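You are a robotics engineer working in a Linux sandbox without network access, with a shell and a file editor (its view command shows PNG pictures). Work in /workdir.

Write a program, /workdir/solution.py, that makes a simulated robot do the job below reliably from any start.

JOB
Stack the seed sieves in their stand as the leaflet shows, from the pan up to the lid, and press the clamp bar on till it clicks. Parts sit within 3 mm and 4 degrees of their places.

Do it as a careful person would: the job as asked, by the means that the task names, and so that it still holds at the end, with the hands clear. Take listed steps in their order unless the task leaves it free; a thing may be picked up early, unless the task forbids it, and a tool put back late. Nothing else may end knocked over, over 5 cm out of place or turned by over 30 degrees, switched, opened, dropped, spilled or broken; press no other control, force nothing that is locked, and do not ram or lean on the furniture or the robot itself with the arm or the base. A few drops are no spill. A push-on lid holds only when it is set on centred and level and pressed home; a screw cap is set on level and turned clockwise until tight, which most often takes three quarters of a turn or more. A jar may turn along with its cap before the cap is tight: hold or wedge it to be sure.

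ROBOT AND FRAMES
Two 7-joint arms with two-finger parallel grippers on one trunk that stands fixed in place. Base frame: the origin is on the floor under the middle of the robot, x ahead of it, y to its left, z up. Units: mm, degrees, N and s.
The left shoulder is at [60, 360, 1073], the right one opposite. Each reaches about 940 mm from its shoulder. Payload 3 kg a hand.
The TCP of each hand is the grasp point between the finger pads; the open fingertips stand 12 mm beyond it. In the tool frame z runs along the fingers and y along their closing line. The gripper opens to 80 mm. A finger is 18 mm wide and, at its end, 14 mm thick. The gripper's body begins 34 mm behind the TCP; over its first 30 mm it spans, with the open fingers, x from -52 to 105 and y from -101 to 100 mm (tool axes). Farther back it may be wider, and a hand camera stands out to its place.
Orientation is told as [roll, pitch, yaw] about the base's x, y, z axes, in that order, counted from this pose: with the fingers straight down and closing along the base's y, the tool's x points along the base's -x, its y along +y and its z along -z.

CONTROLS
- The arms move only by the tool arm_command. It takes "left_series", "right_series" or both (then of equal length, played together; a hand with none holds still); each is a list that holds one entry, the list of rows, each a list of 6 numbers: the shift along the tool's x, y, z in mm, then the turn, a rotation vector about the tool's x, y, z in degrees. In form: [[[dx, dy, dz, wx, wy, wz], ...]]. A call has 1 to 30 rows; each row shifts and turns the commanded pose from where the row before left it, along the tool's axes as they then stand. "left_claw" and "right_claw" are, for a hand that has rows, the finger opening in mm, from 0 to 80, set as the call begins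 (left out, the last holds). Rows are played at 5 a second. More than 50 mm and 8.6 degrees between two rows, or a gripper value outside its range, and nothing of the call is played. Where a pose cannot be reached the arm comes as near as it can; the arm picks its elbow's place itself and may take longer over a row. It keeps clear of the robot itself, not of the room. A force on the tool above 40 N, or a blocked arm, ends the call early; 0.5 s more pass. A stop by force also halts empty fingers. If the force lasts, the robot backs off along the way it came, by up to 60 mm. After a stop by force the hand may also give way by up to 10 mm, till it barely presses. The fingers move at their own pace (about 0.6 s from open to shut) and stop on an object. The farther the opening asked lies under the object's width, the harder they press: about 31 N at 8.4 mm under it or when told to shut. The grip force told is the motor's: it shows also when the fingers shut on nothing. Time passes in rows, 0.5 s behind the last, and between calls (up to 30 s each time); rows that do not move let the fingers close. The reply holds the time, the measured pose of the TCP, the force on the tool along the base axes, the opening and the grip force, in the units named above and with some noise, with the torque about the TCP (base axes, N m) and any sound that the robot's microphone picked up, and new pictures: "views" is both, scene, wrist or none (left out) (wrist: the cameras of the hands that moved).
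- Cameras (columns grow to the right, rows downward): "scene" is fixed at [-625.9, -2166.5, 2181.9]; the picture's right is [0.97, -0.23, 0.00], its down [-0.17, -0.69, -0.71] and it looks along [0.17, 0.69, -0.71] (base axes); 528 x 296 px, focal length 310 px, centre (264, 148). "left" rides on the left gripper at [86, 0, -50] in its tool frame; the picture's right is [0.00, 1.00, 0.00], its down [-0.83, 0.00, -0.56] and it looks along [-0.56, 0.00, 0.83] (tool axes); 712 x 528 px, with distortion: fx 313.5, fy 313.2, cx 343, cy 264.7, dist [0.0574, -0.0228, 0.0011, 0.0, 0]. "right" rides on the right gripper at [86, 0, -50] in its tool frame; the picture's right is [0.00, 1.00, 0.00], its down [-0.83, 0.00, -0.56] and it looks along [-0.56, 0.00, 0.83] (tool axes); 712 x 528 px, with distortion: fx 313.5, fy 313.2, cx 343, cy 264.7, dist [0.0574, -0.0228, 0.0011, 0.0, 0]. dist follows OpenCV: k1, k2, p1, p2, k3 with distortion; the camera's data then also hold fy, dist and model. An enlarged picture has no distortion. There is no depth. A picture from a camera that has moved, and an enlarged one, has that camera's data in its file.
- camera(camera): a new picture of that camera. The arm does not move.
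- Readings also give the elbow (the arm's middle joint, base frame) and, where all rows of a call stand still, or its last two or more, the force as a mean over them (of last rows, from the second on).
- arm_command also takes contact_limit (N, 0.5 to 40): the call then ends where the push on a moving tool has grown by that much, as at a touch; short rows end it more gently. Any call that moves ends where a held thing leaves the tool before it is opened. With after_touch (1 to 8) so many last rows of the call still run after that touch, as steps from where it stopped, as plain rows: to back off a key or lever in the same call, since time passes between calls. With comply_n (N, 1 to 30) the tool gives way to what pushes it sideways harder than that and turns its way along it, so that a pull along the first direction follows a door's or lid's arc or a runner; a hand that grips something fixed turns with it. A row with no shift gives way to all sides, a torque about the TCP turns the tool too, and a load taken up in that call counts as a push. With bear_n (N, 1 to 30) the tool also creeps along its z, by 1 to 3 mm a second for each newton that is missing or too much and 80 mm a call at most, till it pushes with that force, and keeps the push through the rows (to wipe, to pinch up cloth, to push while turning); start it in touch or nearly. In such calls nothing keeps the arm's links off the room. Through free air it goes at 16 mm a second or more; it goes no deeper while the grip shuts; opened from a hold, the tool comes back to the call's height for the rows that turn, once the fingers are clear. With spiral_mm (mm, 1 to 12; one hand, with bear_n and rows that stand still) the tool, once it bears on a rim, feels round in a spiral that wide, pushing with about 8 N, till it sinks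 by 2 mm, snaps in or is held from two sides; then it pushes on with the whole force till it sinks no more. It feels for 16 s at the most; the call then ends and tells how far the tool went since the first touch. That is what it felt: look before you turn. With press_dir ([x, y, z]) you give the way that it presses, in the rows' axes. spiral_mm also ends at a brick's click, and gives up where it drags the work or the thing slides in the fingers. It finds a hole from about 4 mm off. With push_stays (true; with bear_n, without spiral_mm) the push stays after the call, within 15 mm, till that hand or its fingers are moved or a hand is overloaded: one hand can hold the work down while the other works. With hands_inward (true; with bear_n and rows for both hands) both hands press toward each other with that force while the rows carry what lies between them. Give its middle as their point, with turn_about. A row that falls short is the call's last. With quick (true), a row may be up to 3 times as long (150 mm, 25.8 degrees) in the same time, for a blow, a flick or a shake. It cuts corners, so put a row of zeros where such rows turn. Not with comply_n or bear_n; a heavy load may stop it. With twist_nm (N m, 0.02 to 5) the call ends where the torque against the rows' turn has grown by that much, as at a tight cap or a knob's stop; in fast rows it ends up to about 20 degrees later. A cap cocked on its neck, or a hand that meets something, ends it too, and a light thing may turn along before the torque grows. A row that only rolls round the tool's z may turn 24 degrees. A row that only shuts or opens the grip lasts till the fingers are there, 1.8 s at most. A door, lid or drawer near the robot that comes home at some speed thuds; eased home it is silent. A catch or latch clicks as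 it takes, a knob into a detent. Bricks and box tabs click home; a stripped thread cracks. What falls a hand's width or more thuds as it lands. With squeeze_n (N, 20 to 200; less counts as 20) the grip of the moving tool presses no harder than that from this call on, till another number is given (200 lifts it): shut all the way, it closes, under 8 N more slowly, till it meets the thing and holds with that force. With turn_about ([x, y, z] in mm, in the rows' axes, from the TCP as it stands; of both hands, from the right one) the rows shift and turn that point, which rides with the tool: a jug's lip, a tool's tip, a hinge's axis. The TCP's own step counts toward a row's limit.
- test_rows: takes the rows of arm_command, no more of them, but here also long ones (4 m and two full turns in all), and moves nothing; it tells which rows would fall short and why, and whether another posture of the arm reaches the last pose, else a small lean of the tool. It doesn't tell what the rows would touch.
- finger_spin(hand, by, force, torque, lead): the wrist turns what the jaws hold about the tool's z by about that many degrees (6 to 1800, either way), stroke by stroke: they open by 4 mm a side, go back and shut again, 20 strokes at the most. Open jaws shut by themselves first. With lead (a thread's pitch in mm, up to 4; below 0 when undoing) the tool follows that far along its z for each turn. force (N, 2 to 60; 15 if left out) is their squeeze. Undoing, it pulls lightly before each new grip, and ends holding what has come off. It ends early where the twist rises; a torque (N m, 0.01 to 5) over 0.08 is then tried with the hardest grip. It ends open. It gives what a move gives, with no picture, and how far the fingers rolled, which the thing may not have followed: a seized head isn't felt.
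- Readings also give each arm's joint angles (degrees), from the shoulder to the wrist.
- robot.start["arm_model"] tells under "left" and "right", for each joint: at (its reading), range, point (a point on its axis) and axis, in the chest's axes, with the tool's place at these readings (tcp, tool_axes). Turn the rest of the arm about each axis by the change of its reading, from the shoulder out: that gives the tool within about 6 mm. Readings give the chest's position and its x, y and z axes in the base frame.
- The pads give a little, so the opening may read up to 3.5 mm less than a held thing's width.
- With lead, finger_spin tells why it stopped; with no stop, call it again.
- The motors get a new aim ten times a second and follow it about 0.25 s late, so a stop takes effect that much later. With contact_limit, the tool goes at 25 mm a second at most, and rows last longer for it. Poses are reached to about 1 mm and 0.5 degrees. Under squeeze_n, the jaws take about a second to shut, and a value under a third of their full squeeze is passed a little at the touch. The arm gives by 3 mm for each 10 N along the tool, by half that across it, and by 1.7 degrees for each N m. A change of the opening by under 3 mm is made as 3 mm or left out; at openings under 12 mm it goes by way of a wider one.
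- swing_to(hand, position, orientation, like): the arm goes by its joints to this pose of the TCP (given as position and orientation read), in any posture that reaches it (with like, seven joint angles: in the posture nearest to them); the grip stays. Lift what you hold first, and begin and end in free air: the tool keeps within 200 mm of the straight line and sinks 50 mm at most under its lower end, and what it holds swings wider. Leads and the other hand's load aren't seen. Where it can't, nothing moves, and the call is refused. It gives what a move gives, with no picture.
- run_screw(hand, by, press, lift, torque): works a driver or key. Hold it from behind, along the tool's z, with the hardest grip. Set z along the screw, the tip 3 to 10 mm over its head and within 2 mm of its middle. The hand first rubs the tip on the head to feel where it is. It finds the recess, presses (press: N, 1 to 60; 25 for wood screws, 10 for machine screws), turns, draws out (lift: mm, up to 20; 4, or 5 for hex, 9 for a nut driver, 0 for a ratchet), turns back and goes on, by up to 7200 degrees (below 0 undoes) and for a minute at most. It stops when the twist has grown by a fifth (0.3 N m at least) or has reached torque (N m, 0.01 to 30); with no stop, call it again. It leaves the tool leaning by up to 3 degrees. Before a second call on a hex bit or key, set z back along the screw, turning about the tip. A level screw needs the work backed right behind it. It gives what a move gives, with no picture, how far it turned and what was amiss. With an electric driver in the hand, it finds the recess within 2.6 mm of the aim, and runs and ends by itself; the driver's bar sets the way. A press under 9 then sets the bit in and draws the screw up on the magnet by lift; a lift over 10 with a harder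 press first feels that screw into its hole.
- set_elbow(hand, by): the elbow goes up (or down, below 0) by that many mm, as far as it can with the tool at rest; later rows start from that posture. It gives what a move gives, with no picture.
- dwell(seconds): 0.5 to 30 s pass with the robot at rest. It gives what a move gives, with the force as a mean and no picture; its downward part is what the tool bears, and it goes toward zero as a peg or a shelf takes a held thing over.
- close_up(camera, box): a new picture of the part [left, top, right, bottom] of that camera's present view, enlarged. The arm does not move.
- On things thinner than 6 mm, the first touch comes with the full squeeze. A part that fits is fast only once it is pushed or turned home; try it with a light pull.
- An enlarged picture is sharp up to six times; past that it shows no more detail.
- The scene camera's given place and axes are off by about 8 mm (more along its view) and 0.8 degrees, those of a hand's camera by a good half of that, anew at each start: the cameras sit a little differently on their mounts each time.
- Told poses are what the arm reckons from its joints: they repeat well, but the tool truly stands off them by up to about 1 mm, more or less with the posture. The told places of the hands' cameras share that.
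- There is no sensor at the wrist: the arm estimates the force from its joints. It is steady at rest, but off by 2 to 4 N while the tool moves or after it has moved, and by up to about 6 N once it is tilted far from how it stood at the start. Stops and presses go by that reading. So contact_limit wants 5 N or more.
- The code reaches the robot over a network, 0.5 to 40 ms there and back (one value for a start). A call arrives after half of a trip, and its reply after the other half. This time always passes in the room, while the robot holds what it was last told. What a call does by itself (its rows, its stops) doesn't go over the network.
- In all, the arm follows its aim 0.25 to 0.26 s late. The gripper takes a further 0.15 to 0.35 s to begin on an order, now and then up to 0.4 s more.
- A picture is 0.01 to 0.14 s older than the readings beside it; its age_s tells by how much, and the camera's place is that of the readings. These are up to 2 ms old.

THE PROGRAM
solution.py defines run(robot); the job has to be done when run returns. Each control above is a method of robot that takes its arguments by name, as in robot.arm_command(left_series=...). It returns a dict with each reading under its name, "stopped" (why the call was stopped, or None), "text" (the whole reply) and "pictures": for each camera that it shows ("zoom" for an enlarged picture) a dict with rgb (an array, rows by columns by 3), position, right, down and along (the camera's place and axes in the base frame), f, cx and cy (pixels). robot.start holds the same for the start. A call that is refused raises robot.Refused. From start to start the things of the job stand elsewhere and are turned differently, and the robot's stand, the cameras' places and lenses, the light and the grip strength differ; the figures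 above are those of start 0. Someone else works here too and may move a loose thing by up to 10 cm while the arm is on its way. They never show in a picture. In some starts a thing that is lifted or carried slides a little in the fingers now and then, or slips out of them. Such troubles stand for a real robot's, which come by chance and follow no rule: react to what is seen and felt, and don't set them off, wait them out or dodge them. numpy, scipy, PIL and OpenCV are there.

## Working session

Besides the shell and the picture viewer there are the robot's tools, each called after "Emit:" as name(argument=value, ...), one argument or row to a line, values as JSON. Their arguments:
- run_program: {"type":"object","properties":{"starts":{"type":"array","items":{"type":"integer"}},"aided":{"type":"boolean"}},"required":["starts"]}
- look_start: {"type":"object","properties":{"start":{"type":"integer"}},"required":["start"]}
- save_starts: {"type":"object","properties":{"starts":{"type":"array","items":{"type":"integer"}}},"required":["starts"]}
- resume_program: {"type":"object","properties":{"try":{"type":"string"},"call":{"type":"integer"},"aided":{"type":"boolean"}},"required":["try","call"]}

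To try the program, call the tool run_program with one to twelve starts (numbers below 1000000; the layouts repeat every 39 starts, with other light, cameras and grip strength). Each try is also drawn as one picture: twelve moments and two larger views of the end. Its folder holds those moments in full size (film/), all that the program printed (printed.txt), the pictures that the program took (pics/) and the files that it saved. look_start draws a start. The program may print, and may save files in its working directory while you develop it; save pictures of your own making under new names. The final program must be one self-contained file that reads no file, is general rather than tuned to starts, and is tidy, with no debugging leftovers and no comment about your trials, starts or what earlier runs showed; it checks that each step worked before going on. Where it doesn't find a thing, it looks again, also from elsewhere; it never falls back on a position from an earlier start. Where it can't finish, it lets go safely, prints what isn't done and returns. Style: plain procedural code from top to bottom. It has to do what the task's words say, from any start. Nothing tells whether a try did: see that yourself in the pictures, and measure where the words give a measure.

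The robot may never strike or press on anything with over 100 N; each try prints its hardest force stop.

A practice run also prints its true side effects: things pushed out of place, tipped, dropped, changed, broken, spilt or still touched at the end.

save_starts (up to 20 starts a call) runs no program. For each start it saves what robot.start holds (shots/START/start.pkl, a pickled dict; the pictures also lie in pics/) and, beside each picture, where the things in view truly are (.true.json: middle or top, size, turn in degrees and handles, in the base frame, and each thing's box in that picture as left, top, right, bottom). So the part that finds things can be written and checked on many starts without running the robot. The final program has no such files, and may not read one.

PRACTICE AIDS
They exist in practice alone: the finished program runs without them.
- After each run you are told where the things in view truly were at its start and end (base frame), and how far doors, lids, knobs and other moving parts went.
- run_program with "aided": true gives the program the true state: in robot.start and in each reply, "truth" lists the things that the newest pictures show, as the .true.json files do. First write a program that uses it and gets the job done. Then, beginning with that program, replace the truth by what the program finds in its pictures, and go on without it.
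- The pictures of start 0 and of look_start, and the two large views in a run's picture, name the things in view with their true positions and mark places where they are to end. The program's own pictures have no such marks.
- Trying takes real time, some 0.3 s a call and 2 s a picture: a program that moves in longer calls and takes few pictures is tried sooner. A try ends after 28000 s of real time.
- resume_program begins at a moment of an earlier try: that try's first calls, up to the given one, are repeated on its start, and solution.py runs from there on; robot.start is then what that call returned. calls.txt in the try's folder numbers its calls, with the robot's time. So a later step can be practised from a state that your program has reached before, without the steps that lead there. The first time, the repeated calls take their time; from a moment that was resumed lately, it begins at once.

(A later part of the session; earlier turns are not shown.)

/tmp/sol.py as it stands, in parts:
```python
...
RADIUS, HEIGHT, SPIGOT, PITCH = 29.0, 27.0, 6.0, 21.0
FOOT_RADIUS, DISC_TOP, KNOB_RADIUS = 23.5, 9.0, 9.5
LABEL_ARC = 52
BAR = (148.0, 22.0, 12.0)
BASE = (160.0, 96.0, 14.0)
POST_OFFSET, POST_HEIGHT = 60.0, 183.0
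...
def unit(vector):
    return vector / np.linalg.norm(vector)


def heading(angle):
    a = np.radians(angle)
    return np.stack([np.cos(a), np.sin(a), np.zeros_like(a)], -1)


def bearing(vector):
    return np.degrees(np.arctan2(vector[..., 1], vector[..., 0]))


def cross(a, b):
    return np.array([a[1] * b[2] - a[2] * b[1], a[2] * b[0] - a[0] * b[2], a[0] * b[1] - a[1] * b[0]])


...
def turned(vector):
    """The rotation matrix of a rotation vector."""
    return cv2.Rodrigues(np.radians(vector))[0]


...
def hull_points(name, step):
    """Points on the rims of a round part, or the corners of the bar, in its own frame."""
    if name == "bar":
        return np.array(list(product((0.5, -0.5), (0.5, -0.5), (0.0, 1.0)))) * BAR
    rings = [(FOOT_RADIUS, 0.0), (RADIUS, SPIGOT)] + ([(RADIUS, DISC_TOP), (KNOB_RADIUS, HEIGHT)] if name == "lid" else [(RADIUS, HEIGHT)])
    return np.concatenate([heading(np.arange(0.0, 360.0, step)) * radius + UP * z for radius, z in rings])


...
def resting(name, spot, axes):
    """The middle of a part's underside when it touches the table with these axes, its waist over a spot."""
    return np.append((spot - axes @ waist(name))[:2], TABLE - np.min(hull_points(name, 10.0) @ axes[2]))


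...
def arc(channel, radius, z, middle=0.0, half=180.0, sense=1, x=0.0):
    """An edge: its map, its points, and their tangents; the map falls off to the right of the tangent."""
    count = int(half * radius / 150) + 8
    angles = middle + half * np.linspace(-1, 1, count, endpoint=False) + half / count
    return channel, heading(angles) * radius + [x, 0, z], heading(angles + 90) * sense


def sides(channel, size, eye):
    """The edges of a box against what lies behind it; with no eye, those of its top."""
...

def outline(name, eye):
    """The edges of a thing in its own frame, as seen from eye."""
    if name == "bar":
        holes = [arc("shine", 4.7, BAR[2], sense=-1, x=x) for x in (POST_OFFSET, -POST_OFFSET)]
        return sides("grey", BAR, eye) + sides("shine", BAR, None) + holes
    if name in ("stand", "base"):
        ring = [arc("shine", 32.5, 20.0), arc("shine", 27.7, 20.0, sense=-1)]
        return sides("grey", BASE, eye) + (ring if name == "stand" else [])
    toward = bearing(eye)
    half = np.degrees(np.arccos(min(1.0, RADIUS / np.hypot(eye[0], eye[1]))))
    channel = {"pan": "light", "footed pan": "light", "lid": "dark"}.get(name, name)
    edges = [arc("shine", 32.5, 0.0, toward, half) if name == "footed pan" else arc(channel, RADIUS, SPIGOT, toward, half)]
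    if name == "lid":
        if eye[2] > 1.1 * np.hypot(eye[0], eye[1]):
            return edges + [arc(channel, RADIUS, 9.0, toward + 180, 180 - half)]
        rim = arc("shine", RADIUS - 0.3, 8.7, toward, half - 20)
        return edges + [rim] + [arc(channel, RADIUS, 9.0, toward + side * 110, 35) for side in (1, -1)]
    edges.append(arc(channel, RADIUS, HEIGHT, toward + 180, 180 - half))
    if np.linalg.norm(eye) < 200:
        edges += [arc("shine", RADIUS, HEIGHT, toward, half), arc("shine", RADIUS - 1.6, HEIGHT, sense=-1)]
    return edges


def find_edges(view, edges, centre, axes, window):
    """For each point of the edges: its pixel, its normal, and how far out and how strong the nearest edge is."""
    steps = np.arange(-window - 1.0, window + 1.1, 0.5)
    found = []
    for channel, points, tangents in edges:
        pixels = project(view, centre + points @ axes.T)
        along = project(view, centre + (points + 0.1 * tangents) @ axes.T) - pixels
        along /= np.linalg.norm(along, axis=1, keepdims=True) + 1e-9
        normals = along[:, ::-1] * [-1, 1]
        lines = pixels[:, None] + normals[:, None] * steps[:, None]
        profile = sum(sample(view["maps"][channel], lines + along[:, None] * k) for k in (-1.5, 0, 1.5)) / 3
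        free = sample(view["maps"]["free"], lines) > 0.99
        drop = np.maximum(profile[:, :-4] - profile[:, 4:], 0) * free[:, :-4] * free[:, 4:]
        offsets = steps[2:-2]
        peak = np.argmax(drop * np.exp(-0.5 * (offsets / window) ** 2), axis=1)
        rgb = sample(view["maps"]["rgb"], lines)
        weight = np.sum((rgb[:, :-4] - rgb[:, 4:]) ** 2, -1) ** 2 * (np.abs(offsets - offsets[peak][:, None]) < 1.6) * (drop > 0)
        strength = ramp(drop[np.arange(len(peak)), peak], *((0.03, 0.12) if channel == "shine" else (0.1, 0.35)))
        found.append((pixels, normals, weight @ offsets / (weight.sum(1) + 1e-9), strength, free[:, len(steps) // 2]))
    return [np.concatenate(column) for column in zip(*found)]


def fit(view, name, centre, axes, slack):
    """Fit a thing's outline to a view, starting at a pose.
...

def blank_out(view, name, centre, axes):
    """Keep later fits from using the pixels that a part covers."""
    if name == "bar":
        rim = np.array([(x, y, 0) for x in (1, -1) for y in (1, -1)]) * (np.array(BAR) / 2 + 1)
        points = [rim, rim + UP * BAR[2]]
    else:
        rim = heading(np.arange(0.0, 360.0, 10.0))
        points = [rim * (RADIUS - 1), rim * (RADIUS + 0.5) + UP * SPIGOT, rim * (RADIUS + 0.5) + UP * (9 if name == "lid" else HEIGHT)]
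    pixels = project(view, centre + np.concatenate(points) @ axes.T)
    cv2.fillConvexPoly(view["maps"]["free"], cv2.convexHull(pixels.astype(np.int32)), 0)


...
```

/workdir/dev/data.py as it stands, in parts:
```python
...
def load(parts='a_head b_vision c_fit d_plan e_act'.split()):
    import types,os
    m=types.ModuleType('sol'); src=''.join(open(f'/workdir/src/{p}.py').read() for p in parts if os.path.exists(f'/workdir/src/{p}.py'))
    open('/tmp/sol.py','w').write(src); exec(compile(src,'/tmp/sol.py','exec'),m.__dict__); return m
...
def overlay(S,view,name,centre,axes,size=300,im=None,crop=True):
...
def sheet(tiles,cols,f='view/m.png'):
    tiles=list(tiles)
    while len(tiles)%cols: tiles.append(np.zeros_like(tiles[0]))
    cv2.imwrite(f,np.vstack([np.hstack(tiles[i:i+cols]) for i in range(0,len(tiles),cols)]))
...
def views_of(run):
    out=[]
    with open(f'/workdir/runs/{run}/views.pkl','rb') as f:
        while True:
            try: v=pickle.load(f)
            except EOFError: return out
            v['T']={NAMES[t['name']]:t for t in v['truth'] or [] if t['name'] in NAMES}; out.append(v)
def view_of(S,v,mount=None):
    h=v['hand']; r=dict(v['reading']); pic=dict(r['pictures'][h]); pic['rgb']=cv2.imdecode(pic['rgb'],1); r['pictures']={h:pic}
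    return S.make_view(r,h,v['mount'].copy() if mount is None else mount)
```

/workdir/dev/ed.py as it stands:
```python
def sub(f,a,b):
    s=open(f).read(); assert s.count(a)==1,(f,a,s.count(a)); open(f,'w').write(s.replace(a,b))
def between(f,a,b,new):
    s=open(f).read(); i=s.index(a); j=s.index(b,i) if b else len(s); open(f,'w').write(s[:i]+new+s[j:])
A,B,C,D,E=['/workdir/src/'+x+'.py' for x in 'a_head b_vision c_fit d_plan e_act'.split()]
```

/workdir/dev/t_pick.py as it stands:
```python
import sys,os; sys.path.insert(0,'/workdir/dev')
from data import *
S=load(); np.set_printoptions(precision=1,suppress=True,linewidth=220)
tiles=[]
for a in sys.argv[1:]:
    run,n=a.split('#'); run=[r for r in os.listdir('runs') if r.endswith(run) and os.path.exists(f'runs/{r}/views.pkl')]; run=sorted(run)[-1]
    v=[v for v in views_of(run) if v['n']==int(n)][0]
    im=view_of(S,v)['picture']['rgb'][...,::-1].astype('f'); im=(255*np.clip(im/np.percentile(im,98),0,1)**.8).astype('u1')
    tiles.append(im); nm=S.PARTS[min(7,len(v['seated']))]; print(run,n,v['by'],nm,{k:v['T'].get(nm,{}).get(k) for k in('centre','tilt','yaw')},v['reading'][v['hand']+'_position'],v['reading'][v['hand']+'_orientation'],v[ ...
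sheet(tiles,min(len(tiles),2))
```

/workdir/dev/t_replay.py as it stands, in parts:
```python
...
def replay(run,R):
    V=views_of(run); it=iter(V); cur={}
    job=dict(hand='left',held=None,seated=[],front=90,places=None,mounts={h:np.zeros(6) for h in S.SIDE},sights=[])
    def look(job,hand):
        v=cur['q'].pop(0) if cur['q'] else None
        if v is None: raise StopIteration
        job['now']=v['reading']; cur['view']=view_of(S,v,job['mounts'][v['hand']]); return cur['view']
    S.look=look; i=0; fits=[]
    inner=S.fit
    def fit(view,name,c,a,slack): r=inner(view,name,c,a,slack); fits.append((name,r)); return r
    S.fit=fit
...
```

```bash
cd /workdir && sed -i "s/places=None,mounts/places=None,surveyed=False,mounts/" dev/t_replay.py && time python3 dev/t_replay.py 014 015 016 2>&1 | tail -40 | cut -c1-250 > /tmp/replay_old.txt; cat /tmp/replay_old.txt; python3 dev/t_pick.py 022_start0#170 020_start0#136 020_start0#256 016_start109#51
```

```text
  seated? ('start96', 270, 'orange') False true tilt 0 est 0.4 dz [ 7.2 -5.4 -0.8] err [-0.3 -0.7 -0.8] q 0.96
  !! ('start109', 51, 'pan') ['approach', 'inspect'] it is not where it was [('pan', np.float64(0.52))]
  !! ('start109', 72, 'pan') ['approach', 'inspect'] it is not where it was [('pan', np.float64(0.53))]
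  !! ('start109', 93, 'pan') ['approach', 'inspect'] it is not where it was [('pan', np.float64(0.51))]
  !! ('start109', 114, 'pan') ['approach', 'inspect'] it is not where it was [('pan', np.float64(0.52))]
  !! ('start109', 135, 'pan') ['approach', 'inspect'] it is not where it was [('pan', np.float64(0.53))]
  !! ('start109', 156, 'pan') ['approach', 'inspect'] it is not where it was [('pan', np.float64(0.54))]
  !! ('start109', 177, 'pan') ['approach', 'inspect'] it is not where it was [('pan', np.float64(0.53))]
  !! ('start109', 198, 'pan') ['approach', 'inspect'] it is not where it was [('pan', np.float64(0.52))]
  !! ('start109', 219, 'pan') ['approach', 'inspect'] it is not where it was [('pan', np.float64(0.5))]
  !! ('start109', 240, 'pan') ['approach', 'inspect'] it is not where it was [('pan', np.float64(0.52))]
  !! ('start109', 261, 'pan') ['approach', 'inspect'] it is not where it was [('pan', np.float64(0.48))]
  !! ('start109', 282, 'pan') ['approach', 'inspect'] it is not where it was [('pan', np.float64(0.51))]
  !! ('start109', 303, 'pan') ['approach', 'inspect'] it is not where it was [('pan', np.float64(0.52))]
aim bar        n= 23 mean [0.3 0. ] sd [0.6 0.8] q 0.78/0.59 worst 106#258[ 1.2 -1.9] 95#337[0.4 1.9]
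aim lid        n= 23 mean [ 0.3 -0.1] sd [0.7 0.6] q 0.67/0.57 worst 104#193[-1.5 -1.6] 115#242[ 1.5 -0.4]
aim pan        n= 23 mean [ 0.3 -0.1] sd [0.4 0.4] q 0.78/0.68 worst 114#31[ 0.9 -0.4] 94#32[ 0.9 -0.2]
aim sieve      n=138 mean [1.1 0. ] sd [1.2 0.9] q 0.83/0.13 worst 96#241[9.5 0.4] 96#183[ 8.8 -1.8]
base           n=207 mean [ 0.4  0.1 -1.6] sd [0.9 0.9 0.9] q 0.80/0.13 worst 96#264[-0.4  6.6 -1.2] 96#183[ 6.4 -2.  -0.4]
below          n=135 mean [ 0.3 -0.  -0.7] sd [0.8 0.7 0.7] q 0.75/0.37 worst 96#241[ 4.9 -1.3  0.5] 91#138[-0.2  0.1 -2.4]
held bar       n= 46 mean [-0.2  0.2  0.4 -0.1] sd [0.6 0.7 0.4 0.2] q 0.69/0.49 worst 95#335[ 0.1 -1.8  1.1  0.1] 95#337[ 0.1 -1.7  0.4  0. ]
held lid       n= 46 mean [0.  0.1 0.3 0.1] sd [0.8 0.6 0.9 0.2] q 0.86/0.64 worst 93#250[-2.   0.6  2.8 -0.4] 98#224[-0.3  0.8  2.2 -0.2]
held pan       n= 49 mean [ 0.   0.3  0.5 -0.1] sd [0.7 0.8 0.5 0.3] q 0.77/0.47 worst 91#49[ 0.5  2.2 -1.1 -0.3] 115#29[-1.   2.   0.6 -0.2]
held sieve     n=260 mean [-0.5  0.   0.7 -0.2] sd [0.7 0.7 0.5 0.6] q 0.88/0.66 worst 114#182[-2.7 -0.2  1.6  2.2] 114#72[ 0.2 -0.1  1.8 -2.6]
inspect bar    n= 44 mean [-0.3  0.1  0.1] sd [0.7 0.6 0.4] q 0.90/0.65 worst 99#305[-1.8  0.5  0.4] 99#289[-1.8  1.   0.7]
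inspect lid    n= 24 mean [ 0.9  0.1 -0.3] sd [1.1 0.6 0.7] q 0.93/0.86 worst 97#221[ 2.7 -0.5 -0.4] 108#228[ 2.5  0.3 -1. ]
inspect pan    n= 29 mean [ 0.5  0.3 -0.5] sd [0.8 0.9 0.8] q 0.98/0.89 worst 109#21[ 3.  -1.2 -3.2] 93#21[ 2.1  1.3 -1.2]
inspect sieve  n=199 mean [ 0.4  0.  -0.7] sd [0.7 0.7 0.5] q 0.91/0.70 worst 110#119[ 3.   0.1 -1. ] 114#62[ 2.7 -0.4 -1.5]
label          n=121 mean [-0.1  0.1] sd [0.7 1.3] q 1.00/1.00 worst 112#57[0. 3.] 99#173[0. 3.]
mount          n=256 mean [ 1.2  0.1 -1.2] sd [2.7 2.6 4.8] q 1.00/1.00 worst 114#199[  4.5   3.1 -11. ] 114#154[  4.5   3.3 -11. ]
seated lid     n= 23 mean [-0.1  0.1 -0.5 -0.2 -0.1] sd [0.6 0.6 0.6 0.3 0.3] q 0.95/0.90 worst 103#226[-1.4  0.4 -2.1  0.1  0. ] 110#264[ 0.7  1.2  0.1 -0.5 -0.3]
seated pan     n= 25 mean [ 0.9  0.2 -1.3 -0.3  0. ] sd [0.7 0.6 0.7 0.3 0.2] q 0.78/0.72 worst 93#38[ 2.8  0.6 -1.6 -0.3  0.1] 112#36[ 2.3  0.5 -1.8 -0.6 -0.2]
seated sieve   n=121 mean [ 0.3 -0.  -1.   0.3  0. ] sd [0.7 0.7 0.6 0.4 0.3] q 0.88/0.72 worst 105#155[-0.8  0.3 -3.3  1.5 -0.8] 103#60[ 0.2  0.3 -3.   0.6 -0.1]
stand          n=189 mean [-0.2  0.1] sd [0.5 0.7] q 0.81/0.56 worst 110#149[-0.1  2. ] 110#127[0. 2.]
survey         n=234 mean [-0.  0.] sd [0.9 1. ] q 1.00/1.00 worst 109#5[4.  1.8] 109#5[ 3.3 -0.9]
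survey mount   n= 26 mean [ 0.6  0.8 -2.   1.7 -0.  -1.3] sd [2.2 2.  5.2 2.  1.8 4. ] q 1.00/1.00 worst 101#4[ -0.1   2.3 -11.6   1.5   0.9   1.3] 92#5[ 3.7  0.6 -8.9 -0.2 -0.3  3.5]
take bar       n= 32 mean [-0.3  0.1  0.2] sd [0.8 0.6 0.3] q 0.90/0.63 worst 110#298[ 1.8 -0.9 -0.1] 99#308[-1.7  0.5  0.6]
take lid       n= 24 mean [0.2 0.1 0.4] sd [0.9 0.6 0.5] q 0.75/0.57 worst 91#231[1.7 0.1 0.2] 93#245[-1.4  1.   1. ]
take pan       n= 28 mean [0.1 0.4 0.2] sd [0.8 0.8 0.3] q 0.96/0.71 worst 109#24[ 2.3 -1.  -0.8] 110#24[1.5 1.8 0.1]
take sieve     n=172 mean [-0.5  0.1  0.2] sd [0.9 0.7 0.4] q 0.84/0.56 worst 95#205[ 2.8 -1.3  0.2] 96#196[-2.7 -0.7  0.6]
022_start0 170 ['run', '_exp'] pan {'centre': [717.0, -403.0, 753.0], 'tilt': 0, 'yaw': -15.0} [664.3, 493.6, 829.8] [0.0, -0.1, -168.4] 71.5
020_start0 136 ['_exp', '_flip'] pan {'centre': [762.0, 174.0, 753.0], 'tilt': 0, 'yaw': 92.0} [793.2, 57.1, 898.9] [-0.7, 63.4, -169.7] 72.2
020_start0 256 ['run', '_exp'] pan {'centre': [762.0, 174.0, 753.0], 'tilt': 0, 'yaw': 92.0} [746.5, 327.9, 830.5] [-0.1, -0.2, -112.1] 71.7
016_start109 51 ['approach', 'inspect'] pan {'centre': [507.0, -63.0, 761.0], 'tilt': 19, 'yaw': -140.0} [508.8, -62.4, 830.2] [0.0, 0.0, 110.1] 72.0
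real	2m44.900s
user	5m20.212s
sys	0m1.457s
```

View /workdir/view/m.png

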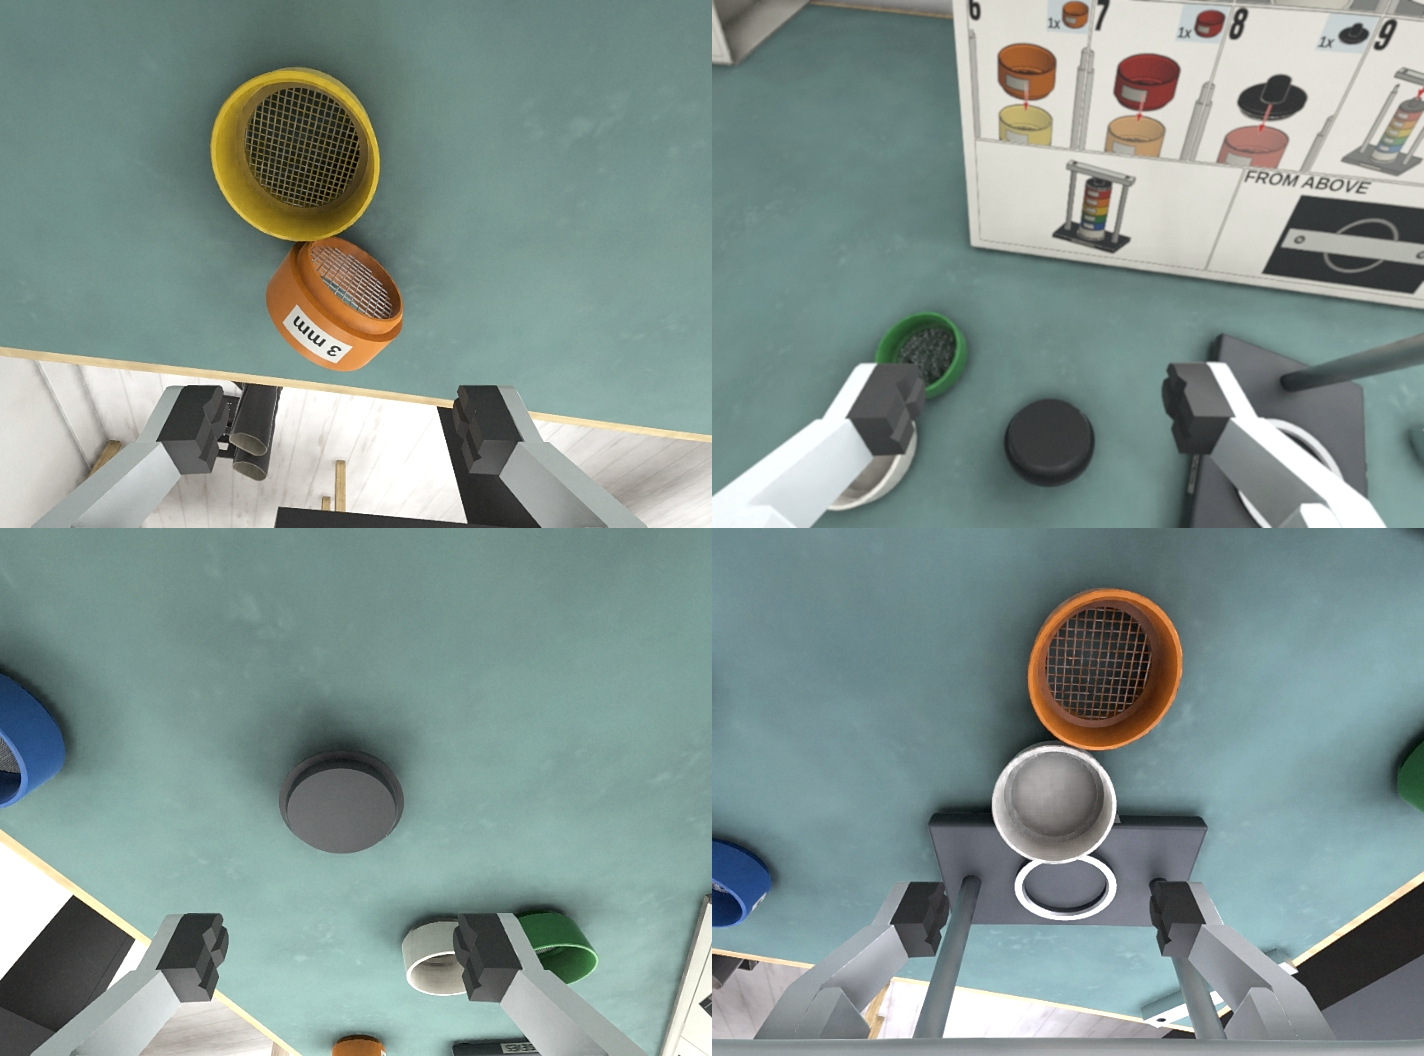

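```bash
cd /workdir && PYTHONPATH=dev python3 - <<'E'
from ed import *
sub(A,"FOOT_RADIUS, DISC_TOP, KNOB_RADIUS = 23.5, 9.0, 9.5","FOOT_RADIUS, DISC_TOP, KNOB_RADIUS = 24.3, 9.0, 9.5")
between(C,"def outline(","def find_edges",'''def silhouette(channel, points, eye):
    """The edge of a round body against what lies behind it, leaving out where its hull spans a step."""
    ahead = unit(points.mean(0) - eye)
    right = unit(cross(ahead, np.eye(3)[np.argmin(np.abs(ahead))]))
    flat = (points - eye) @ np.array([right, cross(ahead, right)]).T / ((points - eye) @ ahead)[:, None]
    first = cv2.convexHull(flat.astype(np.float32), clockwise=True, returnPoints=False).ravel()
    last = np.roll(first, -1)
    radii = np.hypot(points[:, 0], points[:, 1])
    lengths = np.linalg.norm(flat[last] - flat[first], axis=1) * (np.abs(radii[last] - radii[first]) < 0.1)
    marks = np.linspace(0, lengths.sum(), 64, endpoint=False)
    piece = np.searchsorted(np.cumsum(lengths), marks, side="right")
    chords = (points[last] - points[first])[piece]
    beyond = (np.cumsum(lengths)[piece] - marks) / lengths[piece]
    return channel, points[last[piece]] - chords * beyond[:, None], chords / np.linalg.norm(chords, axis=1, keepdims=True)


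def outline(name, eye):
    """The edges of a thing in its own frame, as seen from eye."""
    if name == "bar":
        holes = [arc("shine", 4.7, BAR[2], sense=-1, x=x) for x in (POST_OFFSET, -POST_OFFSET)]
        return sides("grey", BAR, eye) + sides("shine", BAR, None) + holes
    if name in ("stand", "base"):
        ring = [arc("shine", 32.5, 20.0), arc("shine", 27.7, 20.0, sense=-1)]
        return sides("grey", BASE, eye) + (ring if name == "stand" else [])
    toward = bearing(eye)
    half = np.degrees(np.arccos(min(1.0, RADIUS / np.hypot(eye[0], eye[1]))))
    channel = {"pan": "light", "footed pan": "light", "lid": "dark"}.get(name, name)
    if name == "footed pan":
        edges = [arc("shine", 32.5, 0.0, toward, half), arc(channel, RADIUS, HEIGHT, toward + 180, 180 - half)]
    else:
        _, points, tangents = silhouette(channel, hull_points(name, 5.0), eye)
        edges = [(channel, points[k::2], tangents[k::2]) for k in (0, 1)]
    if name == "lid":
        return edges + [arc("shine", RADIUS - 0.3, DISC_TOP - 0.3, toward, half - 20)] * int(0.2 < eye[2] / np.hypot(eye[0], eye[1]) < 1.1)
    if np.linalg.norm(eye) < 200 and eye[2] > HEIGHT + 15:
        edges += [arc("shine", RADIUS, HEIGHT, toward, half), arc("shine", RADIUS - 1.6, HEIGHT, sense=-1)]
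    return edges


''')
sub(C,'''def blank_out(''','''def fit_any_way(view, name, spot):
    """Fit a part that lies on the table in an unknown attitude, from many beginnings."""
    tilts = {"lid": (20, 140), "bar": (10,)}.get(name, (25, 90))
    starts = [np.eye(3), turned([180.0, 0, 0])] + [turned(tilt * heading(way)) for tilt in tilts for way in np.arange(0.0, 360.0, 30.0)]
    fits = [fit(view, name, resting(name, spot, axes), axes, [8, 8, 8, 12, 12, 0]) for axes in starts]
    return fits


def blank_out(''')
E
cat > dev/t_tip.py <<'E'
import sys,time; sys.path.insert(0,'/workdir/dev')
from data import *
S=load(); np.set_printoptions(precision=2,suppress=True,linewidth=220)
CASES=[('015_start96','red',[314,335,356]),('022_start0','orange',[170,175,180]),('020_start0','lid',[251,256,261,136]),('016_start109','pan',[51,72])]
if __name__=='__main__':
  tiles=[]
  for run,name,ns in CASES:
    for v in views_of(run):
        if v['n'] not in ns: continue
        view=view_of(S,v); t=v['T'][name]; t0=time.time()
        fits=S.fit_any_way(view,name,np.array(t['centre'])+[5,-5,0]); fits.sort(key=lambda f:-f[2]); seen=[]
        print(run,v['n'],name,t['centre'],t['tilt'],round(time.time()-t0,1))
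        for c,a,q in fits:
            if all(a[:,2]@u<.9 for u in seen) and len(seen)<3:
                seen.append(a[:,2]); print('    q %.2f'%q,'tilt %.0f'%np.degrees(np.arccos(a[2,2])),'up',a[:,2],'mid err',c+a[:,2]*13.5-t['centre'],'low %.1f'%((c[2]+S.hull_points(name,10)@a[2]).min()-740))
                if len(seen)<3: tiles.append(overlay(S,view,name,c,a,230))
  sheet(tiles,6)
E
python3 dev/t_tip.py
```

```text
015_start96 314 red [715.0, 83.0, 769.0] 90 0.5
    q 0.81 tilt 85 up [-0.25 -0.96  0.09] mid err [0.56 3.49 0.26] low -0.3
    q 0.68 tilt 92 up [ 0.22  0.98 -0.03] mid err [-1.04  1.57  2.18] low 1.8
    q 0.47 tilt 106 up [ 0.85 -0.44 -0.28] mid err [  2.99 -12.13 -11.34] low -13.9
015_start96 335 red [715.0, 83.0, 769.0] 90 0.5
    q 0.88 tilt 84 up [-0.23 -0.97  0.1 ] mid err [ 0.46  3.8  -0.18] low -0.8
    q 0.62 tilt 90 up [0.2  0.98 0.  ] mid err [-0.41 -0.37  0.31] low 0.3
    q 0.53 tilt 168 up [ 0.2   0.09 -0.98] mid err [-1.05 -7.68 -1.86] low 7.8
015_start96 356 red [715.0, 83.0, 769.0] 90 0.5
    q 0.91 tilt 84 up [-0.23 -0.97  0.1 ] mid err [ 0.26  3.79 -0.15] low -0.8
    q 0.64 tilt 90 up [ 0.21  0.98 -0.  ] mid err [-0.58 -0.56  0.07] low 0.0
    q 0.53 tilt 168 up [ 0.19  0.1  -0.98] mid err [-1.13 -7.9  -1.88] low 7.8
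022_start0 170 orange [665.0, 494.0, 769.0] 90 0.5
    q 0.86 tilt 89 up [-0.92  0.39  0.02] mid err [1.18 0.71 2.24] low 2.1
    q 0.72 tilt 89 up [ 0.92 -0.4   0.02] mid err [-0.16  2.44  4.61] low 4.5
    q 0.56 tilt 24 up [0.17 0.36 0.92] mid err [3.69 0.88 4.75] low 11.7
022_start0 175 orange [665.0, 494.0, 769.0] 90 0.5
    q 0.72 tilt 87 up [ 0.91 -0.4   0.04] mid err [-3.56  1.15  2.05] low 1.7
    q 0.65 tilt 90 up [-0.92  0.39 -0.  ] mid err [-1.52  0.43  2.31] low 2.3
    q 0.50 tilt 162 up [ 0.32  0.   -0.95] mid err [ 18.61   6.63 -30.44] low -23.4
022_start0 180 orange [665.0, 494.0, 769.0] 90 0.5
    q 0.88 tilt 90 up [-0.92  0.39  0.01] mid err [-0.27 -0.66  2.59] low 2.5
    q 0.70 tilt 88 up [ 0.91 -0.42  0.03] mid err [-2.74  0.13  2.86] low 2.6
    q 0.42 tilt 100 up [-0.19  0.96 -0.18] mid err [-1.85 -0.53 -3.34] low -5.3
020_start0 136 lid [786.0, 57.0, 756.0] 142 0.4
    q 1.00 tilt 32 up [0.53 0.1  0.84] mid err [5.15 0.03 3.55] low -4.9
    q 1.00 tilt 147 up [-0.53 -0.1  -0.84] mid err [-1.15 -1.21 -3.34] low -3.8
    q 1.00 tilt 36 up [-0.58 -0.1   0.81] mid err [-3.7  -1.49  5.67] low -3.5
020_start0 251 lid [747.0, 329.0, 753.0] 180 0.4
    q 1.00 tilt 179 up [ 0.02  0.01 -1.  ] mid err [ 1.07 -0.22  1.09] low 0.4
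    q 0.98 tilt 110 up [-0.94  0.08 -0.35] mid err [-1.46 -0.06  2.6 ] low -10.0
    q 0.98 tilt 1 up [ 0.01 -0.02  1.  ] mid err [ 0.22 -0.36 12.39] low 11.5
020_start0 256 lid [747.0, 329.0, 753.0] 180 0.3
    q 1.00 tilt 109 up [-0.37 -0.87 -0.33] mid err [-0.38 -0.94  2.79] low -10.0
    q 0.98 tilt 1 up [ 0.   -0.02  1.  ] mid err [ 0.3   0.24 12.4 ] low 11.4
    q 0.98 tilt 177 up [ 0.02  0.06 -1.  ] mid err [0.67 1.56 1.25] low 0.2
020_start0 261 lid [747.0, 329.0, 753.0] 180 0.3
    q 1.00 tilt 180 up [ 0. -0. -1.] mid err [-0.69 -0.88  0.49] low -0.1
    q 0.98 tilt 2 up [ 0.   -0.03  1.  ] mid err [-0.78 -0.3  11.83] low 10.6
    q 0.98 tilt 111 up [-0.03  0.93 -0.36] mid err [-0.82  1.65  1.78] low -10.6
016_start109 51 pan [507.0, -63.0, 761.0] 19 0.3
    q 0.86 tilt 19 up [ 0.11 -0.3   0.95] mid err [ 0.95  3.08 -1.67] low -1.2
    q 0.75 tilt 126 up [-0.76  0.28 -0.59] mid err [4.87 0.84 6.8 ] low -3.5
    q 0.64 tilt 110 up [ 0.24  0.91 -0.35] mid err [ 0.28 -2.74  5.14] low -5.7
016_start109 72 pan [507.0, -63.0, 761.0] 19 0.3
    q 0.88 tilt 18 up [ 0.11 -0.3   0.95] mid err [ 0.58  2.94 -1.73] low -1.2
    q 0.71 tilt 123 up [ 0.38  0.75 -0.54] mid err [-0.79 -1.59  6.  ] low -4.7
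    q 0.70 tilt 127 up [-0.75  0.28 -0.6 ] mid err [4.48 0.72 6.72] low -3.5
```

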